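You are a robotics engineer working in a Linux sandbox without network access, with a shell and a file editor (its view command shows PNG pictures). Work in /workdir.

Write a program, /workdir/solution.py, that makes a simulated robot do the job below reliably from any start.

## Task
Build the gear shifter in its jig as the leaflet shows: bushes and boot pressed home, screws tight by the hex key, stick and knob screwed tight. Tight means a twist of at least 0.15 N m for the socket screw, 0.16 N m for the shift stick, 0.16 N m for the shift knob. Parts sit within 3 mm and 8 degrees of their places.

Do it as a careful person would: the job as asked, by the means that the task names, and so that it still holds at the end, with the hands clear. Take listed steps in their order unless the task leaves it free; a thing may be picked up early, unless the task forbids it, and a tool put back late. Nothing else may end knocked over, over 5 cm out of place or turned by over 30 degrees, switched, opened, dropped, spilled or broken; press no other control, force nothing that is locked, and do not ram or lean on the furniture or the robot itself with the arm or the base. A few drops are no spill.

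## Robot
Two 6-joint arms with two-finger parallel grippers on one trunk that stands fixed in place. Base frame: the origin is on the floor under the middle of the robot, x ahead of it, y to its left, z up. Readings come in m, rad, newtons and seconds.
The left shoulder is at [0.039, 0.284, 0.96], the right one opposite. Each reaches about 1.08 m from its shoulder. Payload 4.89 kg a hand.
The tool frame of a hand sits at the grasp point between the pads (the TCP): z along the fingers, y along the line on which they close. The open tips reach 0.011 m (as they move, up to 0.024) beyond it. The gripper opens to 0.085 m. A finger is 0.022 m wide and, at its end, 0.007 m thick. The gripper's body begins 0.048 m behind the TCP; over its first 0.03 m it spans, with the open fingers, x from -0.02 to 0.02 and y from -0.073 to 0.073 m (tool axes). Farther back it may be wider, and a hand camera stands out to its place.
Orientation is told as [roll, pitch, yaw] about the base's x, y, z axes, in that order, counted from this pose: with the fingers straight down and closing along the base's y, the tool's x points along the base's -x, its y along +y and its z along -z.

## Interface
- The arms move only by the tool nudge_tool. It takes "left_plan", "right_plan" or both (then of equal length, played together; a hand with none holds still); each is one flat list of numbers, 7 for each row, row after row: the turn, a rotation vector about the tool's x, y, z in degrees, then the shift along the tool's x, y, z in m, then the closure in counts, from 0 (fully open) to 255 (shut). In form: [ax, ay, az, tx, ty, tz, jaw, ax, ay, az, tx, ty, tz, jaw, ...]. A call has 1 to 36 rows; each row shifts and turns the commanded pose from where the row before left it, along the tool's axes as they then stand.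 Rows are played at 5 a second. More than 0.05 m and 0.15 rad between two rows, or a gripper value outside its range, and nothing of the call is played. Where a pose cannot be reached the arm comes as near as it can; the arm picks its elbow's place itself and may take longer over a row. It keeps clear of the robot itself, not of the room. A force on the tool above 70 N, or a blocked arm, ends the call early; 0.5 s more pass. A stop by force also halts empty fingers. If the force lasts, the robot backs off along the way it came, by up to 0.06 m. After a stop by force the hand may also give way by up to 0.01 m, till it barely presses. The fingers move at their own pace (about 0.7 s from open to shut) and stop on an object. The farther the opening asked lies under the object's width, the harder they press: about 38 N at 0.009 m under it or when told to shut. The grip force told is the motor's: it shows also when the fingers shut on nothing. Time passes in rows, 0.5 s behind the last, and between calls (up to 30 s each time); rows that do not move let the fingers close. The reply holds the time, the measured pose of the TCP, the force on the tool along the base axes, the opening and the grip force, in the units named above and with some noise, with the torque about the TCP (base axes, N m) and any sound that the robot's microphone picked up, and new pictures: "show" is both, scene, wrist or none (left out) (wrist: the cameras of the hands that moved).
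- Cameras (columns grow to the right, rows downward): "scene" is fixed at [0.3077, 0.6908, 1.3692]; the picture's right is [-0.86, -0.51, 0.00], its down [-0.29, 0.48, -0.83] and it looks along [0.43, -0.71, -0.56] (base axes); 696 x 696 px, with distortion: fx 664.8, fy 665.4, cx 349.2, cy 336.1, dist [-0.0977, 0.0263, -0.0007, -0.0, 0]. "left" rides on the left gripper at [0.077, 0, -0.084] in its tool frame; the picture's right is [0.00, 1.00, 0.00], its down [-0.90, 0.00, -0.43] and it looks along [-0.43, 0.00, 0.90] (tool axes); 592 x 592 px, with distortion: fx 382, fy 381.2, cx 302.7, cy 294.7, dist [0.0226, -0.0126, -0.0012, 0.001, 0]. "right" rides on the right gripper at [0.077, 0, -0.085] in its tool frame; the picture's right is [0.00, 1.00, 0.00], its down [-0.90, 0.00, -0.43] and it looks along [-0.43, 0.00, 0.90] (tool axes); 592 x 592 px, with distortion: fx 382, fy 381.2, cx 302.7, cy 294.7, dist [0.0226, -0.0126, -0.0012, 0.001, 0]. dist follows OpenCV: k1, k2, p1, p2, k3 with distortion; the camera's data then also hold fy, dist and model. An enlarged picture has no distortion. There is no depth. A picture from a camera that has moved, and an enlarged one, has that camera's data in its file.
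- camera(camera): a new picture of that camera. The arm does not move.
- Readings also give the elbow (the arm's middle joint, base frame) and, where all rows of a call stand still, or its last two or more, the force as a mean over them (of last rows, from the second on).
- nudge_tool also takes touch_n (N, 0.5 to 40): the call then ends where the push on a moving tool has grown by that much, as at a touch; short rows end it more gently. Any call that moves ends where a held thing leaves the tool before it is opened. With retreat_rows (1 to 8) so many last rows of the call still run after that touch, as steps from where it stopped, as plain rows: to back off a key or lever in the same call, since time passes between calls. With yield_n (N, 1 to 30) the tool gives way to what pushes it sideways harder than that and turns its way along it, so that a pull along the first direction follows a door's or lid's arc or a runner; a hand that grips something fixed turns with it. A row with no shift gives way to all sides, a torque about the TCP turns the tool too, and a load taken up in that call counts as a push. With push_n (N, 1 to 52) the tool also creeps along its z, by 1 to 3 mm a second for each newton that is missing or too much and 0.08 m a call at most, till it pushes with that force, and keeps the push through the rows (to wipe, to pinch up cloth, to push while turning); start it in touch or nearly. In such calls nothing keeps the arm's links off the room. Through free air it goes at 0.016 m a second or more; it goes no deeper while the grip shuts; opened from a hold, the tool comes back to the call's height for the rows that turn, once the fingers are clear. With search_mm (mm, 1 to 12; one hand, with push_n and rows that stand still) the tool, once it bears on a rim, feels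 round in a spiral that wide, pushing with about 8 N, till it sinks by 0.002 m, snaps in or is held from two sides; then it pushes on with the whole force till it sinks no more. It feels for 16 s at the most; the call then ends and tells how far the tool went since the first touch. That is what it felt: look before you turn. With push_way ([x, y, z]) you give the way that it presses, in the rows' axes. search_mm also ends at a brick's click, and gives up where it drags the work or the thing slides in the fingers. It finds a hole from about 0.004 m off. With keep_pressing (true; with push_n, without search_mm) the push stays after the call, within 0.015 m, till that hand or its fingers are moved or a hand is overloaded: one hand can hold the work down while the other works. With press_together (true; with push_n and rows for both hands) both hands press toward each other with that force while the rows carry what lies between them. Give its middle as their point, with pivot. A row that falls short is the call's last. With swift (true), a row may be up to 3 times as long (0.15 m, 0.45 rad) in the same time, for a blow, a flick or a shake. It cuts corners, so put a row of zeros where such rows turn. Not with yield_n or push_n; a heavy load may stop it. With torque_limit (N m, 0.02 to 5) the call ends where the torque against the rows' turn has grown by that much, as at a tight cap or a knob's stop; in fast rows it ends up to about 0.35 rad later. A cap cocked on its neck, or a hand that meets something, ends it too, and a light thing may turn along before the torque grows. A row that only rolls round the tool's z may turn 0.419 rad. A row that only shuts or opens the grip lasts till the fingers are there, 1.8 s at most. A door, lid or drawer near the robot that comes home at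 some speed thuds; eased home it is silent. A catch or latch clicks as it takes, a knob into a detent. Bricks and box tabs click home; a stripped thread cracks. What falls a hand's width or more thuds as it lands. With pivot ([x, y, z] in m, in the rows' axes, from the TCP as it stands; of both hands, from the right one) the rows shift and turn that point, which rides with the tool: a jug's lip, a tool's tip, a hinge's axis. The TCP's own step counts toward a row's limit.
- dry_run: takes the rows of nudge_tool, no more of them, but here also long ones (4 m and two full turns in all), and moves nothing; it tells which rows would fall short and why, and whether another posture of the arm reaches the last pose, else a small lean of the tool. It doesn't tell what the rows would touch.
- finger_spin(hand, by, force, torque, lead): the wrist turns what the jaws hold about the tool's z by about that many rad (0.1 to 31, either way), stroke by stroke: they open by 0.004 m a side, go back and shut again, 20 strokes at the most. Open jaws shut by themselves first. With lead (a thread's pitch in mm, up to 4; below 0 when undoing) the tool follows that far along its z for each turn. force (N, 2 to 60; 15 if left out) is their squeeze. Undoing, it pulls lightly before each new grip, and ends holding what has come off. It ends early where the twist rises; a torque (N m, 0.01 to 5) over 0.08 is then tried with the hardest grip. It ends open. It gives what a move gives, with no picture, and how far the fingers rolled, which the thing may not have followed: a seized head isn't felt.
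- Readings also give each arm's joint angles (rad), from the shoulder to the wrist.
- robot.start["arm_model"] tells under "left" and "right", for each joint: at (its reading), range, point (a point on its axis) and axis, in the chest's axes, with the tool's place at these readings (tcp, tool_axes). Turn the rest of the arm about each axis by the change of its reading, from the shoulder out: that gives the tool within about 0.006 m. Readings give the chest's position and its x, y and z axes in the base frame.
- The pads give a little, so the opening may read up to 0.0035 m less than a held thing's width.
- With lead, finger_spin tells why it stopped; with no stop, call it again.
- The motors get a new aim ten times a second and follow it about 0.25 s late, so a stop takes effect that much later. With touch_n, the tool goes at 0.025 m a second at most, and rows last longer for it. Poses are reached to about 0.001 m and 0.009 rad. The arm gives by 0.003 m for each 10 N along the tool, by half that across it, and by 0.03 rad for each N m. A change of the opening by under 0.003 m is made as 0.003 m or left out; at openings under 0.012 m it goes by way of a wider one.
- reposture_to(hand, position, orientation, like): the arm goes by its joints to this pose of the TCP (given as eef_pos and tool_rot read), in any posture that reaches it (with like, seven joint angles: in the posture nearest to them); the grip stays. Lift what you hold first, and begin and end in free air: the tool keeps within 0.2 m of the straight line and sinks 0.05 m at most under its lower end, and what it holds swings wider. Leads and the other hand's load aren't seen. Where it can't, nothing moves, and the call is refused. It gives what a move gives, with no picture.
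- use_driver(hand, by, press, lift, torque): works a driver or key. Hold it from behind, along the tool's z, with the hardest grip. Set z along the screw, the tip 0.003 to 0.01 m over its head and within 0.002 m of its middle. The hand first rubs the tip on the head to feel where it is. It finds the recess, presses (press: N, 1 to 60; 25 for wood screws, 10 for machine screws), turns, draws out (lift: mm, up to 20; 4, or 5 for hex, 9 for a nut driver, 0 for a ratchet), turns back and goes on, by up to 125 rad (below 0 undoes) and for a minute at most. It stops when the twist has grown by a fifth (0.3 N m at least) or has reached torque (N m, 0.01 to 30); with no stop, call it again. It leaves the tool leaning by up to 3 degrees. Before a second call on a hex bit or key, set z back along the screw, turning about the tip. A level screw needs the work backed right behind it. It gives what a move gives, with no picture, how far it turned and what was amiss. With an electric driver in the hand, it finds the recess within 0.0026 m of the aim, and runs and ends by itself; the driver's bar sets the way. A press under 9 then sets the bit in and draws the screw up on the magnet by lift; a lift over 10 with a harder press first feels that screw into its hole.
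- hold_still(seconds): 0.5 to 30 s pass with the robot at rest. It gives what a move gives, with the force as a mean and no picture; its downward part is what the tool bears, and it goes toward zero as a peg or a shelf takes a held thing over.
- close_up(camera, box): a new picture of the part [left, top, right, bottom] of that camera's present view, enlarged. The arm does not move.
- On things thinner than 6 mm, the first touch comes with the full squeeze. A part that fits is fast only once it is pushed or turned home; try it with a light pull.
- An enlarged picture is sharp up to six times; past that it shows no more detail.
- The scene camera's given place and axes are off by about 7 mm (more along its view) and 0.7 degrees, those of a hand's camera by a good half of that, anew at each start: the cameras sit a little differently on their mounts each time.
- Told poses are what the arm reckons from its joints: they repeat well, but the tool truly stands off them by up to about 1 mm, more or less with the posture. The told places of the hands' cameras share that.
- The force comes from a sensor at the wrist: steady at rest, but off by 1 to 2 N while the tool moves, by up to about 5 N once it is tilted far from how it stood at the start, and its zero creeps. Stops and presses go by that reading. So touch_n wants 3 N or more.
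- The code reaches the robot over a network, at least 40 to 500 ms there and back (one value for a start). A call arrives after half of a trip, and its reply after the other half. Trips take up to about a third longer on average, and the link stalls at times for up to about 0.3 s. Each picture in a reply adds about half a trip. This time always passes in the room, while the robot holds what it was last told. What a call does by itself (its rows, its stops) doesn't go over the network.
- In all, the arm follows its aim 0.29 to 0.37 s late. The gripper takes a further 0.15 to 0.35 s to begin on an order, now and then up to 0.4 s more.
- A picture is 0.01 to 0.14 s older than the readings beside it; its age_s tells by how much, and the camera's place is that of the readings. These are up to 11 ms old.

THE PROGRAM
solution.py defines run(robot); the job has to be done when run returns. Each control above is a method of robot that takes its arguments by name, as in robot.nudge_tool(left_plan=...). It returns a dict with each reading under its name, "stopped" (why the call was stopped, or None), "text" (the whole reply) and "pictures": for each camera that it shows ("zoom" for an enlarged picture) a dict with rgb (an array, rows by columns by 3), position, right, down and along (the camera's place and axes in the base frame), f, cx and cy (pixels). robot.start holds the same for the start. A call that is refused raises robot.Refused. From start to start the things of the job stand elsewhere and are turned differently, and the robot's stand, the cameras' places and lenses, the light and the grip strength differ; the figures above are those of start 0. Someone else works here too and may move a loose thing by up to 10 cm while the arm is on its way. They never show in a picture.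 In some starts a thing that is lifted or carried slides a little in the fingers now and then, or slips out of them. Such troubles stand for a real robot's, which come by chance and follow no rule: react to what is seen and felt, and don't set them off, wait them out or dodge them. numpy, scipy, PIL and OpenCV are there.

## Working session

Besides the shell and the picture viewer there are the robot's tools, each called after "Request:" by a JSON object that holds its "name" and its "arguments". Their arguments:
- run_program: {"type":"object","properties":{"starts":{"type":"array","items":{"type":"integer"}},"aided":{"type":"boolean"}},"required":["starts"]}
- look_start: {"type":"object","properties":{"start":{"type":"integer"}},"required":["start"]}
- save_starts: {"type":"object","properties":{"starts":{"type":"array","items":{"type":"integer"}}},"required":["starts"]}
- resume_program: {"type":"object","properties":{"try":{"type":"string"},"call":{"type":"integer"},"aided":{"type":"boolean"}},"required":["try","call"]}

Start 0 reads:
time_s: 0.0
left_eef_pos: [0.6294, 0.1968, 1.0779]
left_tool_rot: [0.0, 0.0, 0.0]
left_contact_force: [0.0, 0.0, 0.0]
left_wrist_torque: [0.0, 0.0, 0.0]
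left_opening: 0.0851
left_grip_force: 0.0
left_joint angles: [0.154, 0.257, 0.0, 1.445, 1.702, 1.571, 0.152]
left_elbow: [0.166, 0.3971, 1.371]
right_eef_pos: [0.5305, -0.2772, 1.0943]
right_tool_rot: [0.0, 0.0, 0.0]
right_contact_force: [0.0, 0.0, 0.0]
right_wrist_torque: [0.0, 0.0, 0.0]
right_opening: 0.0851
right_grip_force: 0.0
right_joint angles: [0.019, -0.037, 0.0, 1.733, 1.695, 1.571, 0.017]
right_elbow: [0.0442, -0.413, 1.3849]
chest position: [-0.0001, 0.0002, 0.9601]
chest axes: [[1.0, 0.0, 0.0], [0.0, 1.0, 0.0], [0.0, 0.0, 1.0]]
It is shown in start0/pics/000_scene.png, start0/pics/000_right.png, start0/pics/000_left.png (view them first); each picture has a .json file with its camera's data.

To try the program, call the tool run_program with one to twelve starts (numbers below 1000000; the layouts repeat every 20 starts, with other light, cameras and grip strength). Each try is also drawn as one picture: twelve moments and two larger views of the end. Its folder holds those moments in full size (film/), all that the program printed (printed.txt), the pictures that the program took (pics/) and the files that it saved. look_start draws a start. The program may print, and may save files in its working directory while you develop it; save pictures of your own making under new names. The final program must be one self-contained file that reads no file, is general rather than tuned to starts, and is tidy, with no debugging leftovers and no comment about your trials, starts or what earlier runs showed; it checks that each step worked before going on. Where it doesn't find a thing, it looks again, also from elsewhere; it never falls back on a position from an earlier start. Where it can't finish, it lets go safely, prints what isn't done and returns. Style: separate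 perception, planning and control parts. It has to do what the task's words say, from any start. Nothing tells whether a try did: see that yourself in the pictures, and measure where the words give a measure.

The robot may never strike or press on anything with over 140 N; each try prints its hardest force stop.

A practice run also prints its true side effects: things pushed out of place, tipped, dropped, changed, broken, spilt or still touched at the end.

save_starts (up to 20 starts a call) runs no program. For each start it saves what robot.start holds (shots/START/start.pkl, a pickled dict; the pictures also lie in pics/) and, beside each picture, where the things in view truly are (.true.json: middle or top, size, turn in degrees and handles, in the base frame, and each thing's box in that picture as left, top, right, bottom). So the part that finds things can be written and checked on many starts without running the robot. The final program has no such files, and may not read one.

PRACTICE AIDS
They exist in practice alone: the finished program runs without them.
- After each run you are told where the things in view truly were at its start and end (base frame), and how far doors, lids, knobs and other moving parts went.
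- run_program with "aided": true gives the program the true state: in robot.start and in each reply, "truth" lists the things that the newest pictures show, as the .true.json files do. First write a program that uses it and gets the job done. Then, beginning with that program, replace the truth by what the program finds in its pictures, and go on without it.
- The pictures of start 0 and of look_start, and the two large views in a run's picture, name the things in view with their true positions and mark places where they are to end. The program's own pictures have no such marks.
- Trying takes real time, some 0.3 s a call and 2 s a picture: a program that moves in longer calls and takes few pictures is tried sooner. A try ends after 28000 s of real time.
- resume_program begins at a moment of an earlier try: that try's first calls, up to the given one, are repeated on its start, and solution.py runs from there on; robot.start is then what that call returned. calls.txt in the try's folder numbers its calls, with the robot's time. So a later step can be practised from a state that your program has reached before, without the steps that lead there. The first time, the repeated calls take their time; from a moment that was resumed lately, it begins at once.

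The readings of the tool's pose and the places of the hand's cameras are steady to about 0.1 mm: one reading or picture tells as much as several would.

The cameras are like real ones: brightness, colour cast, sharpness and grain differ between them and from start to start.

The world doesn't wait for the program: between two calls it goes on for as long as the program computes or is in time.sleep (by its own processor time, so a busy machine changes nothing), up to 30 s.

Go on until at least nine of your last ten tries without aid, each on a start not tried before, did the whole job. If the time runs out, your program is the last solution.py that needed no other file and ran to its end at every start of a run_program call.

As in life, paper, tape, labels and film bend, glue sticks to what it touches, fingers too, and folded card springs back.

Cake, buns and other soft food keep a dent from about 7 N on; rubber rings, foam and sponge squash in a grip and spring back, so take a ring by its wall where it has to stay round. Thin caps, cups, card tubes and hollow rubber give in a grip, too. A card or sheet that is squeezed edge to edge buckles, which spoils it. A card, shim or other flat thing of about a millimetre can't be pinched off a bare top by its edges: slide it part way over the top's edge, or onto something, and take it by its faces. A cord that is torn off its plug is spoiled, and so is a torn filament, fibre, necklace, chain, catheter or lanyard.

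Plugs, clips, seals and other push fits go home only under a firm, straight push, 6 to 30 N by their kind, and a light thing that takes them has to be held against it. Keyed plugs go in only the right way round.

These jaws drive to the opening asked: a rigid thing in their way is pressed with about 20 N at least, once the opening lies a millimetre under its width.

```bash
cd /workdir; ls -laR . | head -50; cat start0/pics/*.json; nproc; free -g; python3 -c "import cv2, scipy, numpy, sys; print(cv2.__version__, scipy.__version__, numpy.__version__, sys.version)"
```

```text
.:
total 16
drwxr-xr-x  4 agent agent 4096 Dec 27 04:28 .
drwxr-xr-x 22 root  root  4096 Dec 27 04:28 ..
drwxr-xr-x  2 agent agent 4096 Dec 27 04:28 pics
drwxr-xr-x  3 agent agent 4096 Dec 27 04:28 start0

./pics:
total 8
drwxr-xr-x 2 agent agent 4096 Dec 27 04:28 .
drwxr-xr-x 4 agent agent 4096 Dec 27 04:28 ..

./start0:
total 12
drwxr-xr-x 3 agent agent 4096 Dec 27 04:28 .
drwxr-xr-x 4 agent agent 4096 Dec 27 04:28 ..
drwxr-xr-x 2 agent agent 4096 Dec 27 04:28 pics

./start0/pics:
total 1616
drwxr-xr-x 2 agent agent   4096 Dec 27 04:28 .
drwxr-xr-x 3 agent agent   4096 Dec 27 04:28 ..
-rw-r--r-- 1 agent agent    269 Jan  1  1970 000_left.json
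-rw-r--r-- 1 agent agent 419408 Jan  1  1970 000_left.png
-rw-r--r-- 1 agent agent    272 Jan  1  1970 000_right.json
-rw-r--r-- 1 agent agent 530031 Jan  1  1970 000_right.png
-rw-r--r-- 1 agent agent    276 Jan  1  1970 000_scene.json
-rw-r--r-- 1 agent agent 679742 Jan  1  1970 000_scene.png
{"position": [0.5527, 0.1971, 1.162], "right": [0.0004, 1.0, 0.0], "down": [0.9021, -0.0004, 0.4316], "along": [0.4316, -0.0002, -0.9021], "f": 382.0, "cx": 302.7, "cy": 294.7, "fy": 381.2, "dist": [0.0226, -0.0126, -0.0012, 0.001, 0], "model": "radial", "age_s": 0.04}{"position": [0.4527, -0.2768, 1.1786], "right": [-0.0002, 1.0, -0.0], "down": [0.9021, 0.0002, 0.4315], "along": [0.4315, 0.0001, -0.9021], "f": 382.0, "cx": 302.7, "cy": 294.7, "fy": 381.2, "dist": [0.0226, -0.0126, -0.0012, 0.001, 0], "model": "radial", "age_s": 0.018}{"position": [0.3077, 0.6908, 1.3692], "right": [-0.8575, -0.5145, 0.0], "down": [-0.2875, 0.4791, -0.8293], "along": [0.4267, -0.7112, -0.5587], "f": 664.8, "cx": 349.2, "cy": 336.1, "fy": 665.4, "dist": [-0.0977, 0.0263, -0.0007, -0.0, 0], "model": "radial", "age_s": 0.093}2
               total        used        free      shared  buff/cache   available
Mem:               3           0           3           0           0           3
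Swap:              0           0           0
4.12.0 1.16.1 2.3.5 3.13.15 (main, Aug  5 2026, 12:25:43) [GCC 15.3.0]
```

View /workdir/start0/pics/000_scene.png

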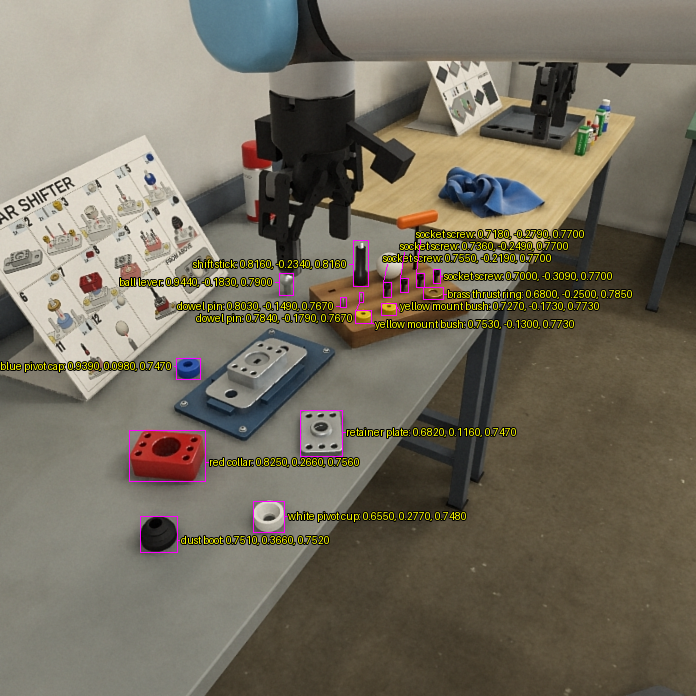

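View /workdir/start0/pics/000_right.png

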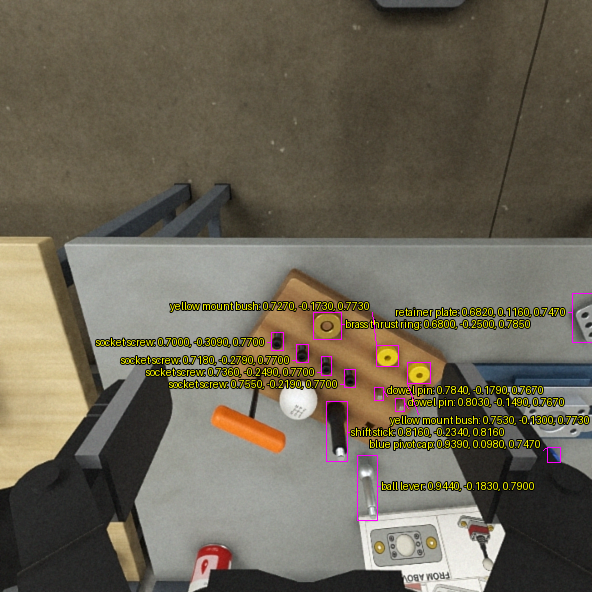

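View /workdir/start0/pics/000_left.png

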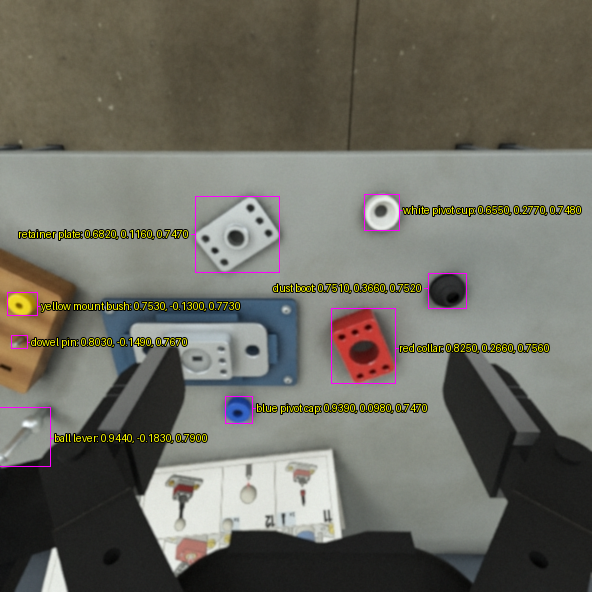

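Request:
{"name": "save_starts", "arguments": {"starts": [0,1,2,3,4,5,6,7,8,9,10,11,12,13,14,15,16,17,18,19]}}

```text
shots/0: start.pkl, pics/000_scene.true.json, pics/000_right.true.json, pics/000_left.true.json
shots/1: start.pkl, pics/000_scene.true.json, pics/000_right.true.json, pics/000_left.true.json
shots/2: start.pkl, pics/000_scene.true.json, pics/000_right.true.json, pics/000_left.true.json
shots/3: start.pkl, pics/000_scene.true.json, pics/000_right.true.json, pics/000_left.true.json
shots/4: start.pkl, pics/000_scene.true.json, pics/000_right.true.json, pics/000_left.true.json
shots/5: start.pkl, pics/000_scene.true.json, pics/000_right.true.json, pics/000_left.true.json
shots/6: start.pkl, pics/000_scene.true.json, pics/000_right.true.json, pics/000_left.true.json
shots/7: start.pkl, pics/000_scene.true.json, pics/000_right.true.json, pics/000_left.true.json
shots/8: start.pkl, pics/000_scene.true.json, pics/000_right.true.json, pics/000_left.true.json
shots/9: start.pkl, pics/000_scene.true.json, pics/000_right.true.json, pics/000_left.true.json
shots/10: start.pkl, pics/000_scene.true.json, pics/000_right.true.json, pics/000_left.true.json
shots/11: start.pkl, pics/000_scene.true.json, pics/000_right.true.json, pics/000_left.true.json
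shots/12: start.pkl, pics/000_scene.true.json, pics/000_right.true.json, pics/000_left.true.json
shots/13: start.pkl, pics/000_scene.true.json, pics/000_right.true.json, pics/000_left.true.json
shots/14: start.pkl, pics/000_scene.true.json, pics/000_right.true.json, pics/000_left.true.json
shots/15: start.pkl, pics/000_scene.true.json, pics/000_right.true.json, pics/000_left.true.json
shots/16: start.pkl, pics/000_scene.true.json, pics/000_right.true.json, pics/000_left.true.json
shots/17: start.pkl, pics/000_scene.true.json, pics/000_right.true.json, pics/000_left.true.json
shots/18: start.pkl, pics/000_scene.true.json, pics/000_right.true.json, pics/000_left.true.json
shots/19: start.pkl, pics/000_scene.true.json, pics/000_right.true.json, pics/000_left.true.json
```

```bash
cd /workdir; ls -R shots/0; cat shots/0/pics/000_scene.true.json | python3 -m json.tool | head -150; python3 -c "
import pickle
d=pickle.load(open('shots/0/start.pkl','rb'))
for k,v in d.items():
    if k=='pictures':
        for c,p in v.items(): print(c,{a:(b if a!='rgb' else b.shape) for a,b in p.items()})
    else: print(k,v)
"
```

```text
shots/0:
pics
start.pkl

shots/0/pics:
000_left.json
000_left.png
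000_left.true.json
000_right.json
000_right.png
000_right.true.json
000_scene.json
000_scene.png
000_scene.true.json
{
    "time_s": 0.0,
    "things": [
        {
            "name": "dowel pin",
            "centre": [
                0.803,
                -0.149,
                0.767
            ],
            "size": [
                0.008,
                0.008,
                0.046
            ],
            "yaw": -121.0,
            "tilt": 0,
            "foot_top_z": [
                0.744,
                0.79
            ],
            "box": [
                340,
                297,
                346,
                307
            ]
        },
        {
            "name": "dowel pin",
            "centre": [
                0.784,
                -0.179,
                0.767
            ],
            "size": [
                0.008,
                0.008,
                0.046
            ],
            "yaw": -121.0,
            "tilt": 0,
            "foot_top_z": [
                0.744,
                0.79
            ],
            "box": [
                359,
                292,
                363,
                302
            ]
        },
        {
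            "name": "white pivot cup",
            "centre": [
                0.655,
                0.277,
                0.748
            ],
            "size": [
                0.036,
                0.036,
                0.015
            ],
            "yaw": 120.0,
            "tilt": 0,
            "foot_top_z": [
                0.74,
                0.755
            ],
            "box": [
                253,
                501,
                284,
                532
            ]
        },
        {
            "name": "blue pivot cap",
            "centre": [
                0.939,
                0.098,
                0.747
            ],
            "size": [
                0.036,
                0.036,
                0.015
            ],
            "yaw": -174.0,
            "tilt": 0,
            "foot_top_z": [
                0.74,
                0.755
            ],
            "box": [
                176,
                358,
                200,
                379
            ]
        },
        {
            "name": "ball lever",
            "centre": [
                0.944,
                -0.183,
                0.79
            ],
            "size": [
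                0.026,
                0.026,
                0.101
            ],
            "yaw": 89.0,
            "tilt": 0,
            "foot_top_z": [
                0.74,
                0.841
            ],
            "box": [
                279,
                273,
                293,
                295
            ]
        },
        {
            "name": "brass thrust ring",
            "centre": [
                0.68,
                -0.25,
                0.785
            ],
            "size": [
                0.034,
                0.034,
                0.006
            ],
            "yaw": -121.0,
            "tilt": 0,
            "foot_top_z": [
                0.782,
                0.788
            ],
            "box": [
                423,
                287,
                443,
stopped None
text time_s: 0.0
left_eef_pos: [0.6294, 0.1968, 1.0779]
left_tool_rot: [0.0, 0.0, 0.0]
left_contact_force: [0.0, 0.0, 0.0]
left_wrist_torque: [0.0, 0.0, 0.0]
left_opening: 0.0851
left_grip_force: 0.0
left_joint angles: [0.154, 0.257, 0.0, 1.445, 1.702, 1.571, 0.152]
left_elbow: [0.166, 0.3971, 1.371]
right_eef_pos: [0.5305, -0.2772, 1.0943]
right_tool_rot: [0.0, 0.0, 0.0]
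right_contact_force: [0.0, 0.0, 0.0]
right_wrist_torque: [0.0, 0.0, 0.0]
right_opening: 0.0851
right_grip_force: 0.0
right_joint angles: [0.019, -0.037, 0.0, 1.733, 1.695, 1.571, 0.017]
right_elbow: [0.0442, -0.413, 1.3849]
chest position: [-0.0001, 0.0002, 0.9601]
chest axes: [[1.0, 0.0, 0.0], [0.0, 1.0, 0.0], [0.0, 0.0, 1.0]]
time_s 0.0
left_eef_pos [0.6294, 0.1968, 1.0779]
left_tool_rot [0.0, 0.0, 0.0]
left_contact_force [0.0, 0.0, 0.0]
left_wrist_torque [0.0, 0.0, 0.0]
left_opening 0.0851
left_grip_force 0.0
left_joint angles [0.154, 0.257, 0.0, 1.445, 1.702, 1.571, 0.152]
left_elbow [0.166, 0.3971, 1.371]
right_eef_pos [0.5305, -0.2772, 1.0943]
right_tool_rot [0.0, 0.0, 0.0]
right_contact_force [0.0, 0.0, 0.0]
right_wrist_torque [0.0, 0.0, 0.0]
right_opening 0.0851
right_grip_force 0.0
right_joint angles [0.019, -0.037, 0.0, 1.733, 1.695, 1.571, 0.017]
right_elbow [0.0442, -0.413, 1.3849]
chest position [-0.0001, 0.0002, 0.9601]
chest axes [[1.0, 0.0, 0.0], [0.0, 1.0, 0.0], [0.0, 0.0, 1.0]]
scene {'position': array([0.3077, 0.6908, 1.3692]), 'right': array([-0.8575, -0.5145,  0.    ]), 'down': array([-0.2875,  0.4791, -0.8293]), 'along': array([ 0.4267, -0.7112, -0.5587]), 'f': 664.8, 'cx': 349.2, 'cy': 336.1, 'fy': 665.4, 'dist': array([-0.0977,  0.0263, -0.0007, -0.    ,  0.    ]), 'model': 'radial', 'age_s': 0.093, 'rgb': (696, 696, 3)}
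right {'position': array([ 0.4527, -0.2768,  1.1786]), 'right': array([-2.e-04,  1.e+00, -0.e+00]), 'down': array([9.021e-01, 2.000e-04, 4.315e-01]), 'along': array([ 4.315e-01,  1.000e-04, -9.021e-01]), 'f': 382.0, 'cx': 302.7, 'cy': 294.7, 'fy': 381.2, 'dist': array([ 0.0226, -0.0126, -0.0012,  0.001 ,  0.    ]), 'model': 'radial', 'age_s': 0.018, 'rgb': (592, 592, 3)}
left {'position': array([0.5527, 0.1971, 1.162 ]), 'right': array([4.e-04, 1.e+00, 0.e+00]), 'down': array([ 9.021e-01, -4.000e-04,  4.316e-01]), 'along': array([ 4.316e-01, -2.000e-04, -9.021e-01]), 'f': 382.0, 'cx': 302.7, 'cy': 294.7, 'fy': 381.2, 'dist': array([ 0.0226, -0.0126, -0.0012,  0.001 ,  0.    ]), 'model': 'radial', 'age_s': 0.04, 'rgb': (592, 592, 3)}
arm_model {'left': {'at': [0.15324, 0.25691, 0.0, 1.44496, 1.70205, 1.57132, 0.15272], 'range': [[-2.96706, 2.96706], [-1.65806, 1.95477], [0.0, 0.0], [0.03491, 2.86234], [-1.15192, 4.76475], [-2.96706, 2.96706], [-3.05433, 3.05433]], 'point': [[0.06, 0.42, 0.0], [0.0389, 0.2836, 0.0], [0.0389, 0.2836, 0.0], [0.1656, 0.3966, 0.4111], [0.5497, 0.3373, 0.3599], [0.5303, 0.2118, 0.3599], [0.6292, 0.1966, 0.2599]], 'axis': [[0.0, 0.0, -1.0], [0.1526, 0.9883, 0.0], [0.0, 0.0, 0.0], [0.1526, 0.9883, 0.0], [-0.1526, -0.9883, 0.0], [0.9883, -0.1526, 0.0003], [-0.0004, -0.0005, 1.0]], 'slides': [False, False, False, False, False, False, False], 'tcp': [0.6293, 0.1966, 0.1179], 'tool_axes': [[-1.0, 0.0005, -0.0004], [0.0005, 1.0, 0.0005], [0.0004, 0.0005, -1.0]]}, 'right': {'at': [0.01833, -0.03752, 0.0, 1.73259, 1.69524, 1.57045, 0.01815], 'range': [[-2.96706, 2.96706], [-1.65806, 1.95477], [0.0, 0.0], [0.03491, 2.86234], [-1.15192, 4.76475], [-2.96706, 2.96706], [-3.05433, 3.05433]], 'point': [[0.06, -0.42, 0.0], [0.0575, -0.282, 0.0], [0.0575, -0.282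, 0.0], [0.044, -0.4133, 0.4247], [0.4329, -0.4062, 0.3761], [0.4305, -0.2792, 0.3761], [0.5305, -0.2773, 0.2761]], 'axis': [[0.0, 0.0, 1.0], [-0.0183, 0.9998, 0.0], [0.0, 0.0, 0.0], [-0.0183, 0.9998, 0.0], [0.0183, -0.9998, 0.0], [-0.9998, -0.0183, -0.0002], [0.0002, 0.0004, -1.0]], 'slides': [False, False, False, False, False, False, False], 'tcp': [0.5306, -0.2772, 0.1341], 'tool_axes': [[-1.0, -0.0002, -0.0002], [-0.0002, 1.0, 0.0004], [0.0002, 0.0004, -1.0]]}}
```

```bash
cd /workdir; cat > showtruth.py <<'E'
import json,sys
for s in map(int,sys.argv[1:]):
    print('== start',s)
    seen={}
    for c in ('scene','left','right'):
        d=json.load(open(f'shots/{s}/pics/000_{c}.true.json'))
        for k in d:
            if k not in('time_s','things'): print(k,d[k])
        for t in d['things']:
            key=(t['name'],tuple(t['centre']) if 'centre' in t else None)
            seen.setdefault(key,t)
    for k in sorted(seen,key=str):
        t=dict(seen[k]); t.pop('box',None)
        print(t)
E
python3 showtruth.py 0 1
```

```text
== start 0
{'name': 'ball lever', 'centre': [0.944, -0.183, 0.79], 'size': [0.026, 0.026, 0.101], 'yaw': 89.0, 'tilt': 0, 'foot_top_z': [0.74, 0.841]}
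{'name': 'blue pivot cap', 'centre': [0.939, 0.098, 0.747], 'size': [0.036, 0.036, 0.015], 'yaw': -174.0, 'tilt': 0, 'foot_top_z': [0.74, 0.755]}
{'name': 'brass thrust ring', 'centre': [0.68, -0.25, 0.785], 'size': [0.034, 0.034, 0.006], 'yaw': -121.0, 'tilt': 0, 'foot_top_z': [0.782, 0.788]}
{'name': 'dowel pin', 'centre': [0.784, -0.179, 0.767], 'size': [0.008, 0.008, 0.046], 'yaw': -121.0, 'tilt': 0, 'foot_top_z': [0.744, 0.79]}
{'name': 'dowel pin', 'centre': [0.803, -0.149, 0.767], 'size': [0.008, 0.008, 0.046], 'yaw': -121.0, 'tilt': 0, 'foot_top_z': [0.744, 0.79]}
{'name': 'dust boot', 'centre': [0.751, 0.366, 0.752], 'size': [0.042, 0.042, 0.025], 'yaw': -142.0, 'tilt': 0, 'foot_top_z': [0.74, 0.765]}
{'name': 'red collar', 'centre': [0.825, 0.266, 0.756], 'size': [0.084, 0.056, 0.031], 'yaw': 24.0, 'tilt': 0, 'foot_top_z': [0.74, 0.771]}
{'name': 'retainer plate', 'centre': [0.682, 0.116, 0.747], 'size': [0.084, 0.056, 0.014], 'yaw': 123.0, 'tilt': 0, 'foot_top_z': [0.74, 0.754]}
{'name': 'shift stick', 'centre': [0.816, -0.234, 0.816], 'size': [0.026, 0.026, 0.084], 'yaw': -121.0, 'tilt': 0, 'foot_top_z': [0.774, 0.858]}
{'name': 'socket screw', 'centre': [0.7, -0.309, 0.77], 'size': [0.013, 0.013, 0.053], 'yaw': -121.0, 'tilt': 0, 'foot_top_z': [0.744, 0.797]}
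{'name': 'socket screw', 'centre': [0.718, -0.279, 0.77], 'size': [0.013, 0.013, 0.053], 'yaw': -121.0, 'tilt': 0, 'foot_top_z': [0.744, 0.797]}
{'name': 'socket screw', 'centre': [0.736, -0.249, 0.77], 'size': [0.013, 0.013, 0.053], 'yaw': -121.0, 'tilt': 0, 'foot_top_z': [0.744, 0.797]}
{'name': 'socket screw', 'centre': [0.755, -0.219, 0.77], 'size': [0.013, 0.013, 0.053], 'yaw': -121.0, 'tilt': 0, 'foot_top_z': [0.744, 0.797]}
{'name': 'white pivot cup', 'centre': [0.655, 0.277, 0.748], 'size': [0.036, 0.036, 0.015], 'yaw': 120.0, 'tilt': 0, 'foot_top_z': [0.74, 0.755]}
{'name': 'yellow mount bush', 'centre': [0.727, -0.173, 0.773], 'size': [0.026, 0.026, 0.021], 'yaw': -121.0, 'tilt': 0, 'foot_top_z': [0.763, 0.784]}
{'name': 'yellow mount bush', 'centre': [0.753, -0.13, 0.773], 'size': [0.026, 0.026, 0.021], 'yaw': -121.0, 'tilt': 0, 'foot_top_z': [0.763, 0.784]}
== start 1
{'name': 'ball lever', 'centre': [0.858, -0.123, 0.79], 'size': [0.026, 0.026, 0.101], 'yaw': 41.0, 'tilt': 0, 'foot_top_z': [0.74, 0.841]}
{'name': 'blue pivot cap', 'centre': [0.78, 0.171, 0.747], 'size': [0.036, 0.036, 0.015], 'yaw': -8.0, 'tilt': 0, 'foot_top_z': [0.74, 0.755]}
{'name': 'brass thrust ring', 'centre': [0.737, -0.374, 0.785], 'size': [0.034, 0.034, 0.006], 'yaw': -65.0, 'tilt': 0, 'foot_top_z': [0.782, 0.788]}
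{'name': 'dowel pin', 'centre': [0.72, -0.216, 0.767], 'size': [0.008, 0.008, 0.046], 'yaw': -65.0, 'tilt': 0, 'foot_top_z': [0.744, 0.79]}
{'name': 'dowel pin', 'centre': [0.735, -0.248, 0.767], 'size': [0.008, 0.008, 0.046], 'yaw': -65.0, 'tilt': 0, 'foot_top_z': [0.744, 0.79]}
{'name': 'dust boot', 'centre': [0.747, 0.377, 0.752], 'size': [0.042, 0.042, 0.025], 'yaw': 73.0, 'tilt': 0, 'foot_top_z': [0.74, 0.765]}
{'name': 'red collar', 'centre': [0.947, 0.044, 0.756], 'size': [0.084, 0.056, 0.031], 'yaw': -36.0, 'tilt': 0, 'foot_top_z': [0.74, 0.771]}
{'name': 'retainer plate', 'centre': [0.848, 0.4, 0.747], 'size': [0.084, 0.056, 0.014], 'yaw': 70.0, 'tilt': 0, 'foot_top_z': [0.74, 0.754]}
{'name': 'shift stick', 'centre': [0.798, -0.251, 0.816], 'size': [0.026, 0.026, 0.084], 'yaw': -65.0, 'tilt': 0, 'foot_top_z': [0.774, 0.858]}
{'name': 'socket screw', 'centre': [0.753, -0.295, 0.77], 'size': [0.013, 0.013, 0.053], 'yaw': -65.0, 'tilt': 0, 'foot_top_z': [0.744, 0.797]}
{'name': 'socket screw', 'centre': [0.768, -0.327, 0.77], 'size': [0.013, 0.013, 0.053], 'yaw': -65.0, 'tilt': 0, 'foot_top_z': [0.744, 0.797]}
{'name': 'socket screw', 'centre': [0.783, -0.358, 0.77], 'size': [0.013, 0.013, 0.053], 'yaw': -65.0, 'tilt': 0, 'foot_top_z': [0.744, 0.797]}
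{'name': 'socket screw', 'centre': [0.798, -0.39, 0.77], 'size': [0.013, 0.013, 0.053], 'yaw': -65.0, 'tilt': 0, 'foot_top_z': [0.744, 0.797]}
{'name': 'white pivot cup', 'centre': [0.703, -0.099, 0.748], 'size': [0.036, 0.036, 0.015], 'yaw': -24.0, 'tilt': 0, 'foot_top_z': [0.74, 0.755]}
{'name': 'yellow mount bush', 'centre': [0.677, -0.248, 0.773], 'size': [0.026, 0.026, 0.021], 'yaw': -65.0, 'tilt': 0, 'foot_top_z': [0.763, 0.784]}
{'name': 'yellow mount bush', 'centre': [0.699, -0.293, 0.773], 'size': [0.026, 0.026, 0.021], 'yaw': -65.0, 'tilt': 0, 'foot_top_z': [0.763, 0.784]}
```

```bash
cd /workdir; mkdir -p view; python3 -c "
from PIL import Image
for k in range(0,20,4):
  im=Image.new('RGB',(696*2,696*2))
  for i in range(4):
    im.paste(Image.open(f'shots/{k+i}/pics/000_scene.png'),((i%2)*696,(i//2)*696))
  im.save(f'view/sc{k}.png')
"
```

```text
(no output)
```

View /workdir/view/sc0.png

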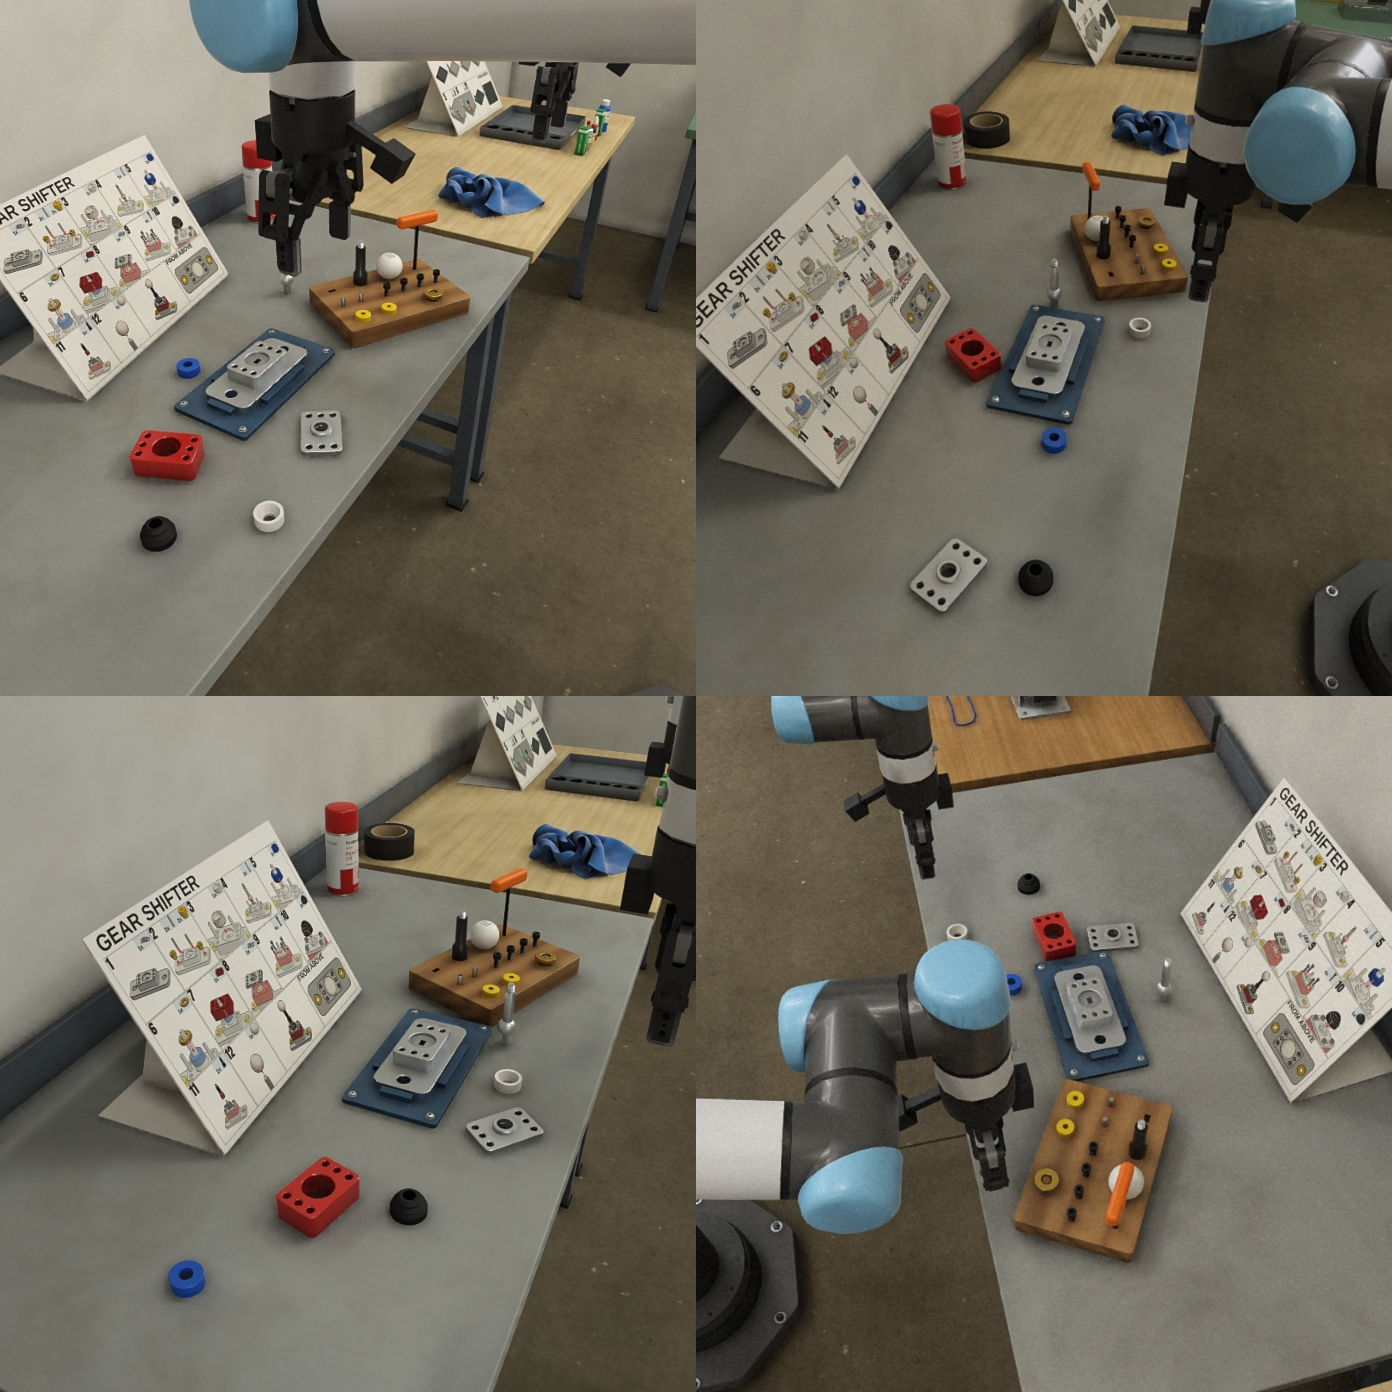

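```bash
cd /workdir; python3 -c "
from PIL import Image
im=Image.new('RGB',(400*4,400*4))
for i in range(16):
    im.paste(Image.open(f'shots/{4+i}/pics/000_scene.png').resize((400,400),Image.LANCZOS),((i%4)*400,(i//4)*400))
im.save(f'view/scall.png')
"; python3 - <<'E'
import json,pickle
import numpy as np
for s in range(20):
    d=pickle.load(open(f'/workdir/shots/{s}/start.pkl','rb'))
    seen={}
    for c in ('scene','left','right'):
        for t in json.load(open(f'/workdir/shots/{s}/pics/000_{c}.true.json'))['things']:
            seen.setdefault(t['name'],set()).add((tuple(t['centre']),t['yaw'],t['tilt']))
    print(s,d['chest position'],d['chest axes'][0],d['left_eef_pos'],d['right_eef_pos'],d['left_tool_rot'],d['pictures']['scene']['position'], d['pictures']['left']['f'], d['pictures']['left']['rgb'].shape)
    print('   ',' '.join(f"{k.split()[-1]}:{sorted(v)[0][0][0]:.2f},{sorted(v)[0][0][1]:.2f},{sorted(v)[0][0][2]:.3f},{sorted(v)[0][1]:.0f}" for k,v in sorted(seen.items())))
E
```

```text
0 [-0.0001, 0.0002, 0.9601] [1.0, 0.0, 0.0] [0.6294, 0.1968, 1.0779] [0.5305, -0.2772, 1.0943] [0.0, 0.0, 0.0] [0.3077 0.6908 1.3692] 382.0 (592, 592, 3)
    lever:0.94,-0.18,0.790,89 cap:0.94,0.10,0.747,-174 ring:0.68,-0.25,0.785,-121 pin:0.78,-0.18,0.767,-121 boot:0.75,0.37,0.752,-142 collar:0.82,0.27,0.756,24 plate:0.68,0.12,0.747,123 stick:0.82,-0.23,0.816,-121 screw:0.70,-0.31,0.770,-121 cup:0.66,0.28,0.748,120 bush:0.73,-0.17,0.773,-121
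1 [-0.0, -0.0001, 0.9601] [1.0, 0.0, 0.0] [0.6219, 0.1012, 1.0287] [0.6556, -0.4281, 1.0492] [-0.002, -0.002, 0.0] [0.6229 0.7538 1.4857] 382.0 (592, 592, 3)
    lever:0.86,-0.12,0.790,41 cap:0.78,0.17,0.747,-8 ring:0.74,-0.37,0.785,-65 pin:0.72,-0.22,0.767,-65 boot:0.75,0.38,0.752,73 collar:0.95,0.04,0.756,-36 plate:0.85,0.40,0.747,70 stick:0.80,-0.25,0.816,-65 screw:0.75,-0.29,0.770,-65 cup:0.70,-0.10,0.748,-24 bush:0.68,-0.25,0.773,-65
2 [0.0003, -0.0001, 0.9601] [1.0, 0.0, 0.0] [0.5313, 0.1787, 1.0377] [0.5698, -0.2685, 1.0272] [0.0, 0.0, 0.0] [0.5324 0.7994 1.3832] 382.0 (592, 592, 3)
    lever:0.74,-0.14,0.790,-92 cap:0.91,0.41,0.747,-139 ring:0.73,-0.34,0.785,-112 pin:0.82,-0.25,0.767,-112 boot:0.74,0.22,0.752,-53 collar:0.84,0.26,0.756,-104 plate:0.68,0.05,0.747,-130 stick:0.86,-0.30,0.816,-112 screw:0.76,-0.39,0.770,-112 cup:0.71,-0.04,0.748,-115 bush:0.77,-0.25,0.773,-112
3 [0.0, -0.0, 0.9602] [1.0, 0.0, 0.0] [0.6624, 0.178, 0.9948] [0.6584, -0.3461, 1.0235] [0.0, -0.002, 0.0] [ 0.6324 -0.8063  1.8583] 382.0 (592, 592, 3)
    lever:1.01,0.01,0.790,-98 cap:0.77,0.10,0.747,-164 ring:0.74,-0.29,0.785,-121 pin:0.84,-0.21,0.767,-121 boot:0.85,0.32,0.752,4 collar:0.86,0.18,0.756,-85 plate:0.96,0.16,0.747,172 stick:0.88,-0.27,0.816,-121 screw:0.76,-0.35,0.770,-121 cup:0.70,0.23,0.748,-2 bush:0.79,-0.21,0.773,-121
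4 [-0.0001, 0.0001, 0.9601] [1.0, 0.0, 0.0] [0.5467, 0.1237, 1.0697] [0.5318, -0.2756, 1.0641] [0.0, 0.0, 0.0] [ 0.6581 -1.0202  1.6825] 382.0 (592, 592, 3)
    lever:0.96,-0.30,0.790,113 cap:0.76,0.38,0.747,-1 ring:0.74,-0.33,0.785,-100 pin:0.82,-0.22,0.767,-100 boot:0.71,0.19,0.752,62 collar:0.76,-0.09,0.756,24 plate:0.81,0.18,0.747,42 stick:0.87,-0.26,0.816,-100 screw:0.79,-0.38,0.770,-100 cup:0.87,0.34,0.748,36 bush:0.76,-0.24,0.773,-100
5 [-0.0, -0.0001, 0.9599] [1.0, 0.0, 0.0] [0.5401, 0.1505, 1.0414] [0.5838, -0.365, 0.9957] [0.0, 0.0, -0.002] [0.5011 0.6299 1.5636] 382.0 (592, 592, 3)
    lever:0.92,-0.15,0.790,59 cap:0.80,0.40,0.747,24 ring:0.71,-0.30,0.785,-76 pin:0.72,-0.14,0.767,-76 boot:0.66,0.28,0.752,-88 collar:0.67,0.01,0.756,-173 plate:0.92,0.33,0.747,-60 stick:0.79,-0.19,0.816,-76 screw:0.74,-0.22,0.770,-76 cup:0.70,0.12,0.748,-114 bush:0.68,-0.16,0.773,-76
6 [-0.0001, -0.0, 0.9602] [1.0, 0.0, 0.0] [0.5459, 0.1276, 1.0538] [0.6488, -0.3876, 1.0091] [0.0, -0.002, 0.0] [0.3919 0.7243 1.3854] 382.0 (592, 592, 3)
    lever:0.67,-0.02,0.790,129 cap:0.77,-0.05,0.747,-57 ring:0.72,-0.28,0.785,-111 pin:0.81,-0.19,0.767,-111 boot:0.98,0.02,0.752,98 collar:0.84,0.43,0.756,159 plate:0.78,0.29,0.747,128 stick:0.85,-0.24,0.816,-111 screw:0.75,-0.34,0.770,-111 cup:0.80,0.16,0.748,-158 bush:0.75,-0.20,0.773,-111
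7 [-0.0001, -0.0001, 0.9602] [1.0, 0.0, 0.0] [0.6751, 0.3303, 1.0653] [0.5144, -0.2228, 1.0906] [0.0, 0.0, 0.0] [ 0.7083 -0.5158  1.6687] 382.0 (592, 592, 3)
    lever:0.82,-0.41,0.790,11 cap:0.84,0.40,0.747,58 ring:0.73,-0.24,0.785,-105 pin:0.81,-0.15,0.767,-105 boot:0.93,0.17,0.752,-94 collar:0.72,0.23,0.756,75 plate:0.90,0.28,0.747,28 stick:0.86,-0.19,0.816,-105 screw:0.77,-0.29,0.770,-105 cup:0.77,0.35,0.748,-65 bush:0.75,-0.16,0.773,-105
8 [-0.0001, 0.0, 0.96] [1.0, 0.0, 0.0] [0.6364, 0.2759, 1.0419] [0.5062, -0.2403, 1.0693] [0.0, 0.0, 0.0] [ 0.578  -0.7603  1.366 ] 382.0 (592, 592, 3)
    lever:0.69,-0.19,0.790,-167 cap:0.85,0.26,0.747,-142 ring:0.84,-0.38,0.785,-75 pin:0.85,-0.22,0.767,-75 boot:0.74,0.23,0.752,-2 collar:0.82,0.41,0.756,-150 plate:0.77,0.14,0.747,-77 stick:0.92,-0.27,0.816,-75 screw:0.87,-0.31,0.770,-75 cup:0.94,0.11,0.748,-150 bush:0.80,-0.25,0.773,-75
9 [0.0002, 0.0001, 0.96] [1.0, 0.0, 0.0] [0.6257, 0.1998, 0.9986] [0.4808, -0.3709, 1.0922] [0.0, 0.0, 0.0] [ 0.6174 -0.703   1.5178] 382.0 (592, 592, 3)
    lever:0.93,0.04,0.790,154 cap:0.87,0.13,0.747,0 ring:0.85,-0.42,0.785,-68 pin:0.84,-0.26,0.767,-68 boot:0.71,0.03,0.752,-47 collar:0.77,0.14,0.756,74 plate:0.70,0.25,0.747,-79 stick:0.92,-0.30,0.816,-68 screw:0.87,-0.34,0.770,-68 cup:0.71,-0.06,0.748,60 bush:0.80,-0.29,0.773,-68
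10 [0.0, -0.0001, 0.9599] [1.0, 0.0, 0.0] [0.5405, 0.1479, 1.0675] [0.4906, -0.3697, 1.0214] [0.0, 0.0, 0.0] [0.5456 0.6081 1.5138] 382.0 (592, 592, 3)
    lever:1.00,-0.08,0.790,-4 cap:0.71,0.12,0.747,-41 ring:0.83,-0.34,0.785,-96 pin:0.89,-0.23,0.767,-96 boot:0.79,0.25,0.752,172 collar:0.76,-0.09,0.756,-38 plate:0.98,0.22,0.747,68 stick:0.94,-0.27,0.816,-96 screw:0.87,-0.38,0.770,-96 cup:0.69,0.31,0.748,-178 bush:0.84,-0.25,0.773,-96
11 [0.0, -0.0001, 0.96] [1.0, 0.0, 0.0] [0.514, 0.2238, 1.0776] [0.4906, -0.2714, 1.0931] [0.0, 0.0, 0.0] [ 0.5134 -0.7143  1.3506] 382.0 (592, 592, 3)
    lever:0.72,-0.17,0.790,-146 cap:0.92,0.23,0.747,97 ring:0.74,-0.28,0.785,-102 pin:0.81,-0.18,0.767,-102 boot:0.69,0.40,0.752,-179 collar:0.69,0.14,0.756,146 plate:0.95,0.33,0.747,-133 stick:0.86,-0.22,0.816,-102 screw:0.78,-0.33,0.770,-102 cup:0.93,0.15,0.748,-76 bush:0.76,-0.19,0.773,-102
12 [0.0002, 0.0001, 0.96] [1.0, 0.0, 0.0] [0.6484, 0.1995, 1.0568] [0.56, -0.396, 1.0236] [0.0, 0.0, 0.0] [ 0.6892 -0.5418  1.6505] 382.0 (592, 592, 3)
    lever:0.76,-0.09,0.790,-178 cap:0.74,0.29,0.747,-73 ring:0.73,-0.35,0.785,-89 pin:0.78,-0.20,0.767,-89 boot:1.03,0.14,0.752,78 collar:0.75,0.00,0.756,-34 plate:0.82,0.17,0.747,-151 stick:0.83,-0.27,0.816,-89 screw:0.78,-0.32,0.770,-89 cup:1.02,-0.02,0.748,160 bush:0.73,-0.26,0.773,-89
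13 [-0.0, 0.0, 0.9601] [1.0, 0.0, 0.0] [0.6144, 0.1713, 1.0177] [0.5436, -0.3879, 1.0134] [0.0, -0.002, 0.0] [0.5311 0.7067 1.3602] 382.0 (592, 592, 3)
    lever:0.90,0.09,0.756,-133 cap:0.94,0.07,0.747,-146 ring:0.84,-0.38,0.785,-83 pin:0.87,-0.22,0.767,-83 boot:0.75,0.27,0.752,140 collar:0.91,0.30,0.756,-160 plate:0.86,0.20,0.747,172 stick:0.93,-0.28,0.816,-83 screw:0.88,-0.30,0.770,-83 cup:0.65,0.05,0.748,-62 bush:0.82,-0.24,0.773,-83
14 [-0.0, 0.0002, 0.9602] [1.0, 0.0, 0.0] [0.5869, 0.1952, 1.0837] [0.5943, -0.3183, 1.0533] [0.0, 0.0, 0.0] [0.663  0.777  1.4988] 382.0 (592, 592, 3)
    lever:0.70,0.15,0.790,-52 cap:0.73,0.06,0.747,88 ring:0.68,-0.23,0.785,-98 pin:0.74,-0.13,0.767,-98 boot:0.82,0.35,0.752,-53 collar:0.72,0.28,0.756,90 plate:0.94,0.36,0.747,-43 stick:0.80,-0.16,0.816,-98 screw:0.72,-0.28,0.770,-98 cup:0.68,0.39,0.748,56 bush:0.69,-0.14,0.773,-98
15 [-0.0001, 0.0001, 0.9601] [1.0, 0.0, 0.0] [0.5535, 0.0868, 0.9925] [0.5971, -0.4454, 1.018] [0.0, 0.0, 0.0] [ 0.622  -0.6722  1.5553] 382.0 (592, 592, 3)
    lever:0.66,0.01,0.751,75 cap:0.93,0.15,0.747,172 ring:0.75,-0.34,0.785,-74 pin:0.76,-0.18,0.767,-74 boot:0.83,0.20,0.752,-8 collar:0.66,-0.06,0.756,-11 plate:0.69,0.11,0.747,-74 stick:0.83,-0.23,0.816,-74 screw:0.78,-0.26,0.770,-74 cup:0.86,0.33,0.748,37 bush:0.71,-0.20,0.773,-74
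16 [0.0002, 0.0001, 0.9601] [1.0, 0.0, 0.0] [0.6409, 0.0826, 1.0007] [0.6201, -0.3944, 1.0807] [0.0, 0.0, -0.002] [ 0.6466 -0.5067  1.6967] 382.0 (592, 592, 3)
    lever:0.97,-0.06,0.790,-28 cap:0.78,0.09,0.747,-19 ring:0.79,-0.40,0.785,-84 pin:0.83,-0.25,0.767,-84 boot:0.73,0.44,0.752,-31 collar:0.72,-0.01,0.756,-19 plate:0.84,0.38,0.747,90 stick:0.89,-0.31,0.816,-84 screw:0.83,-0.33,0.770,-84 cup:0.89,0.15,0.748,62 bush:0.78,-0.26,0.773,-84
17 [0.0, -0.0, 0.9599] [1.0, 0.0, 0.0] [0.53, 0.1818, 1.0952] [0.5934, -0.3698, 1.0769] [0.0, 0.0, 0.0] [ 0.5671 -0.7322  1.8872] 382.0 (592, 592, 3)
    lever:0.69,-0.34,0.790,-52 cap:0.72,0.02,0.747,-16 ring:0.78,-0.29,0.785,-95 pin:0.84,-0.18,0.767,-95 boot:0.66,0.21,0.752,-16 collar:0.94,-0.04,0.756,27 plate:0.86,0.28,0.747,-126 stick:0.89,-0.21,0.816,-95 screw:0.82,-0.33,0.770,-95 cup:0.73,0.11,0.748,-6 bush:0.78,-0.20,0.773,-95
18 [-0.0, -0.0, 0.9601] [1.0, 0.0, 0.0] [0.5934, 0.173, 1.0012] [0.7009, -0.3044, 1.0155] [0.0, 0.0, 0.0] [0.4608 0.5924 1.4722] 382.0 (592, 592, 3)
    lever:0.77,-0.42,0.790,50 cap:0.74,0.26,0.747,-119 ring:0.88,-0.30,0.785,-89 pin:0.93,-0.15,0.767,-89 boot:0.81,0.15,0.752,163 collar:0.73,0.08,0.756,82 plate:0.88,0.25,0.747,100 stick:0.99,-0.21,0.816,-89 screw:0.93,-0.23,0.770,-89 cup:0.71,0.35,0.748,42 bush:0.88,-0.16,0.773,-89
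19 [0.0, -0.0001, 0.96] [1.0, 0.0, 0.0] [0.5613, 0.2122, 1.0073] [0.5162, -0.2187, 1.0488] [0.002, 0.002, 0.0] [0.599  0.7427 1.3748] 382.0 (592, 592, 3)
    lever:0.75,0.05,0.790,-121 cap:0.90,0.32,0.747,105 ring:0.83,-0.30,0.785,-93 pin:0.89,-0.19,0.767,-93 boot:0.67,0.23,0.752,-24 collar:0.79,0.24,0.756,106 plate:0.64,0.35,0.747,85 stick:0.94,-0.22,0.816,-93 screw:0.87,-0.34,0.770,-93 cup:0.73,-0.16,0.748,94 bush:0.83,-0.21,0.773,-93
```

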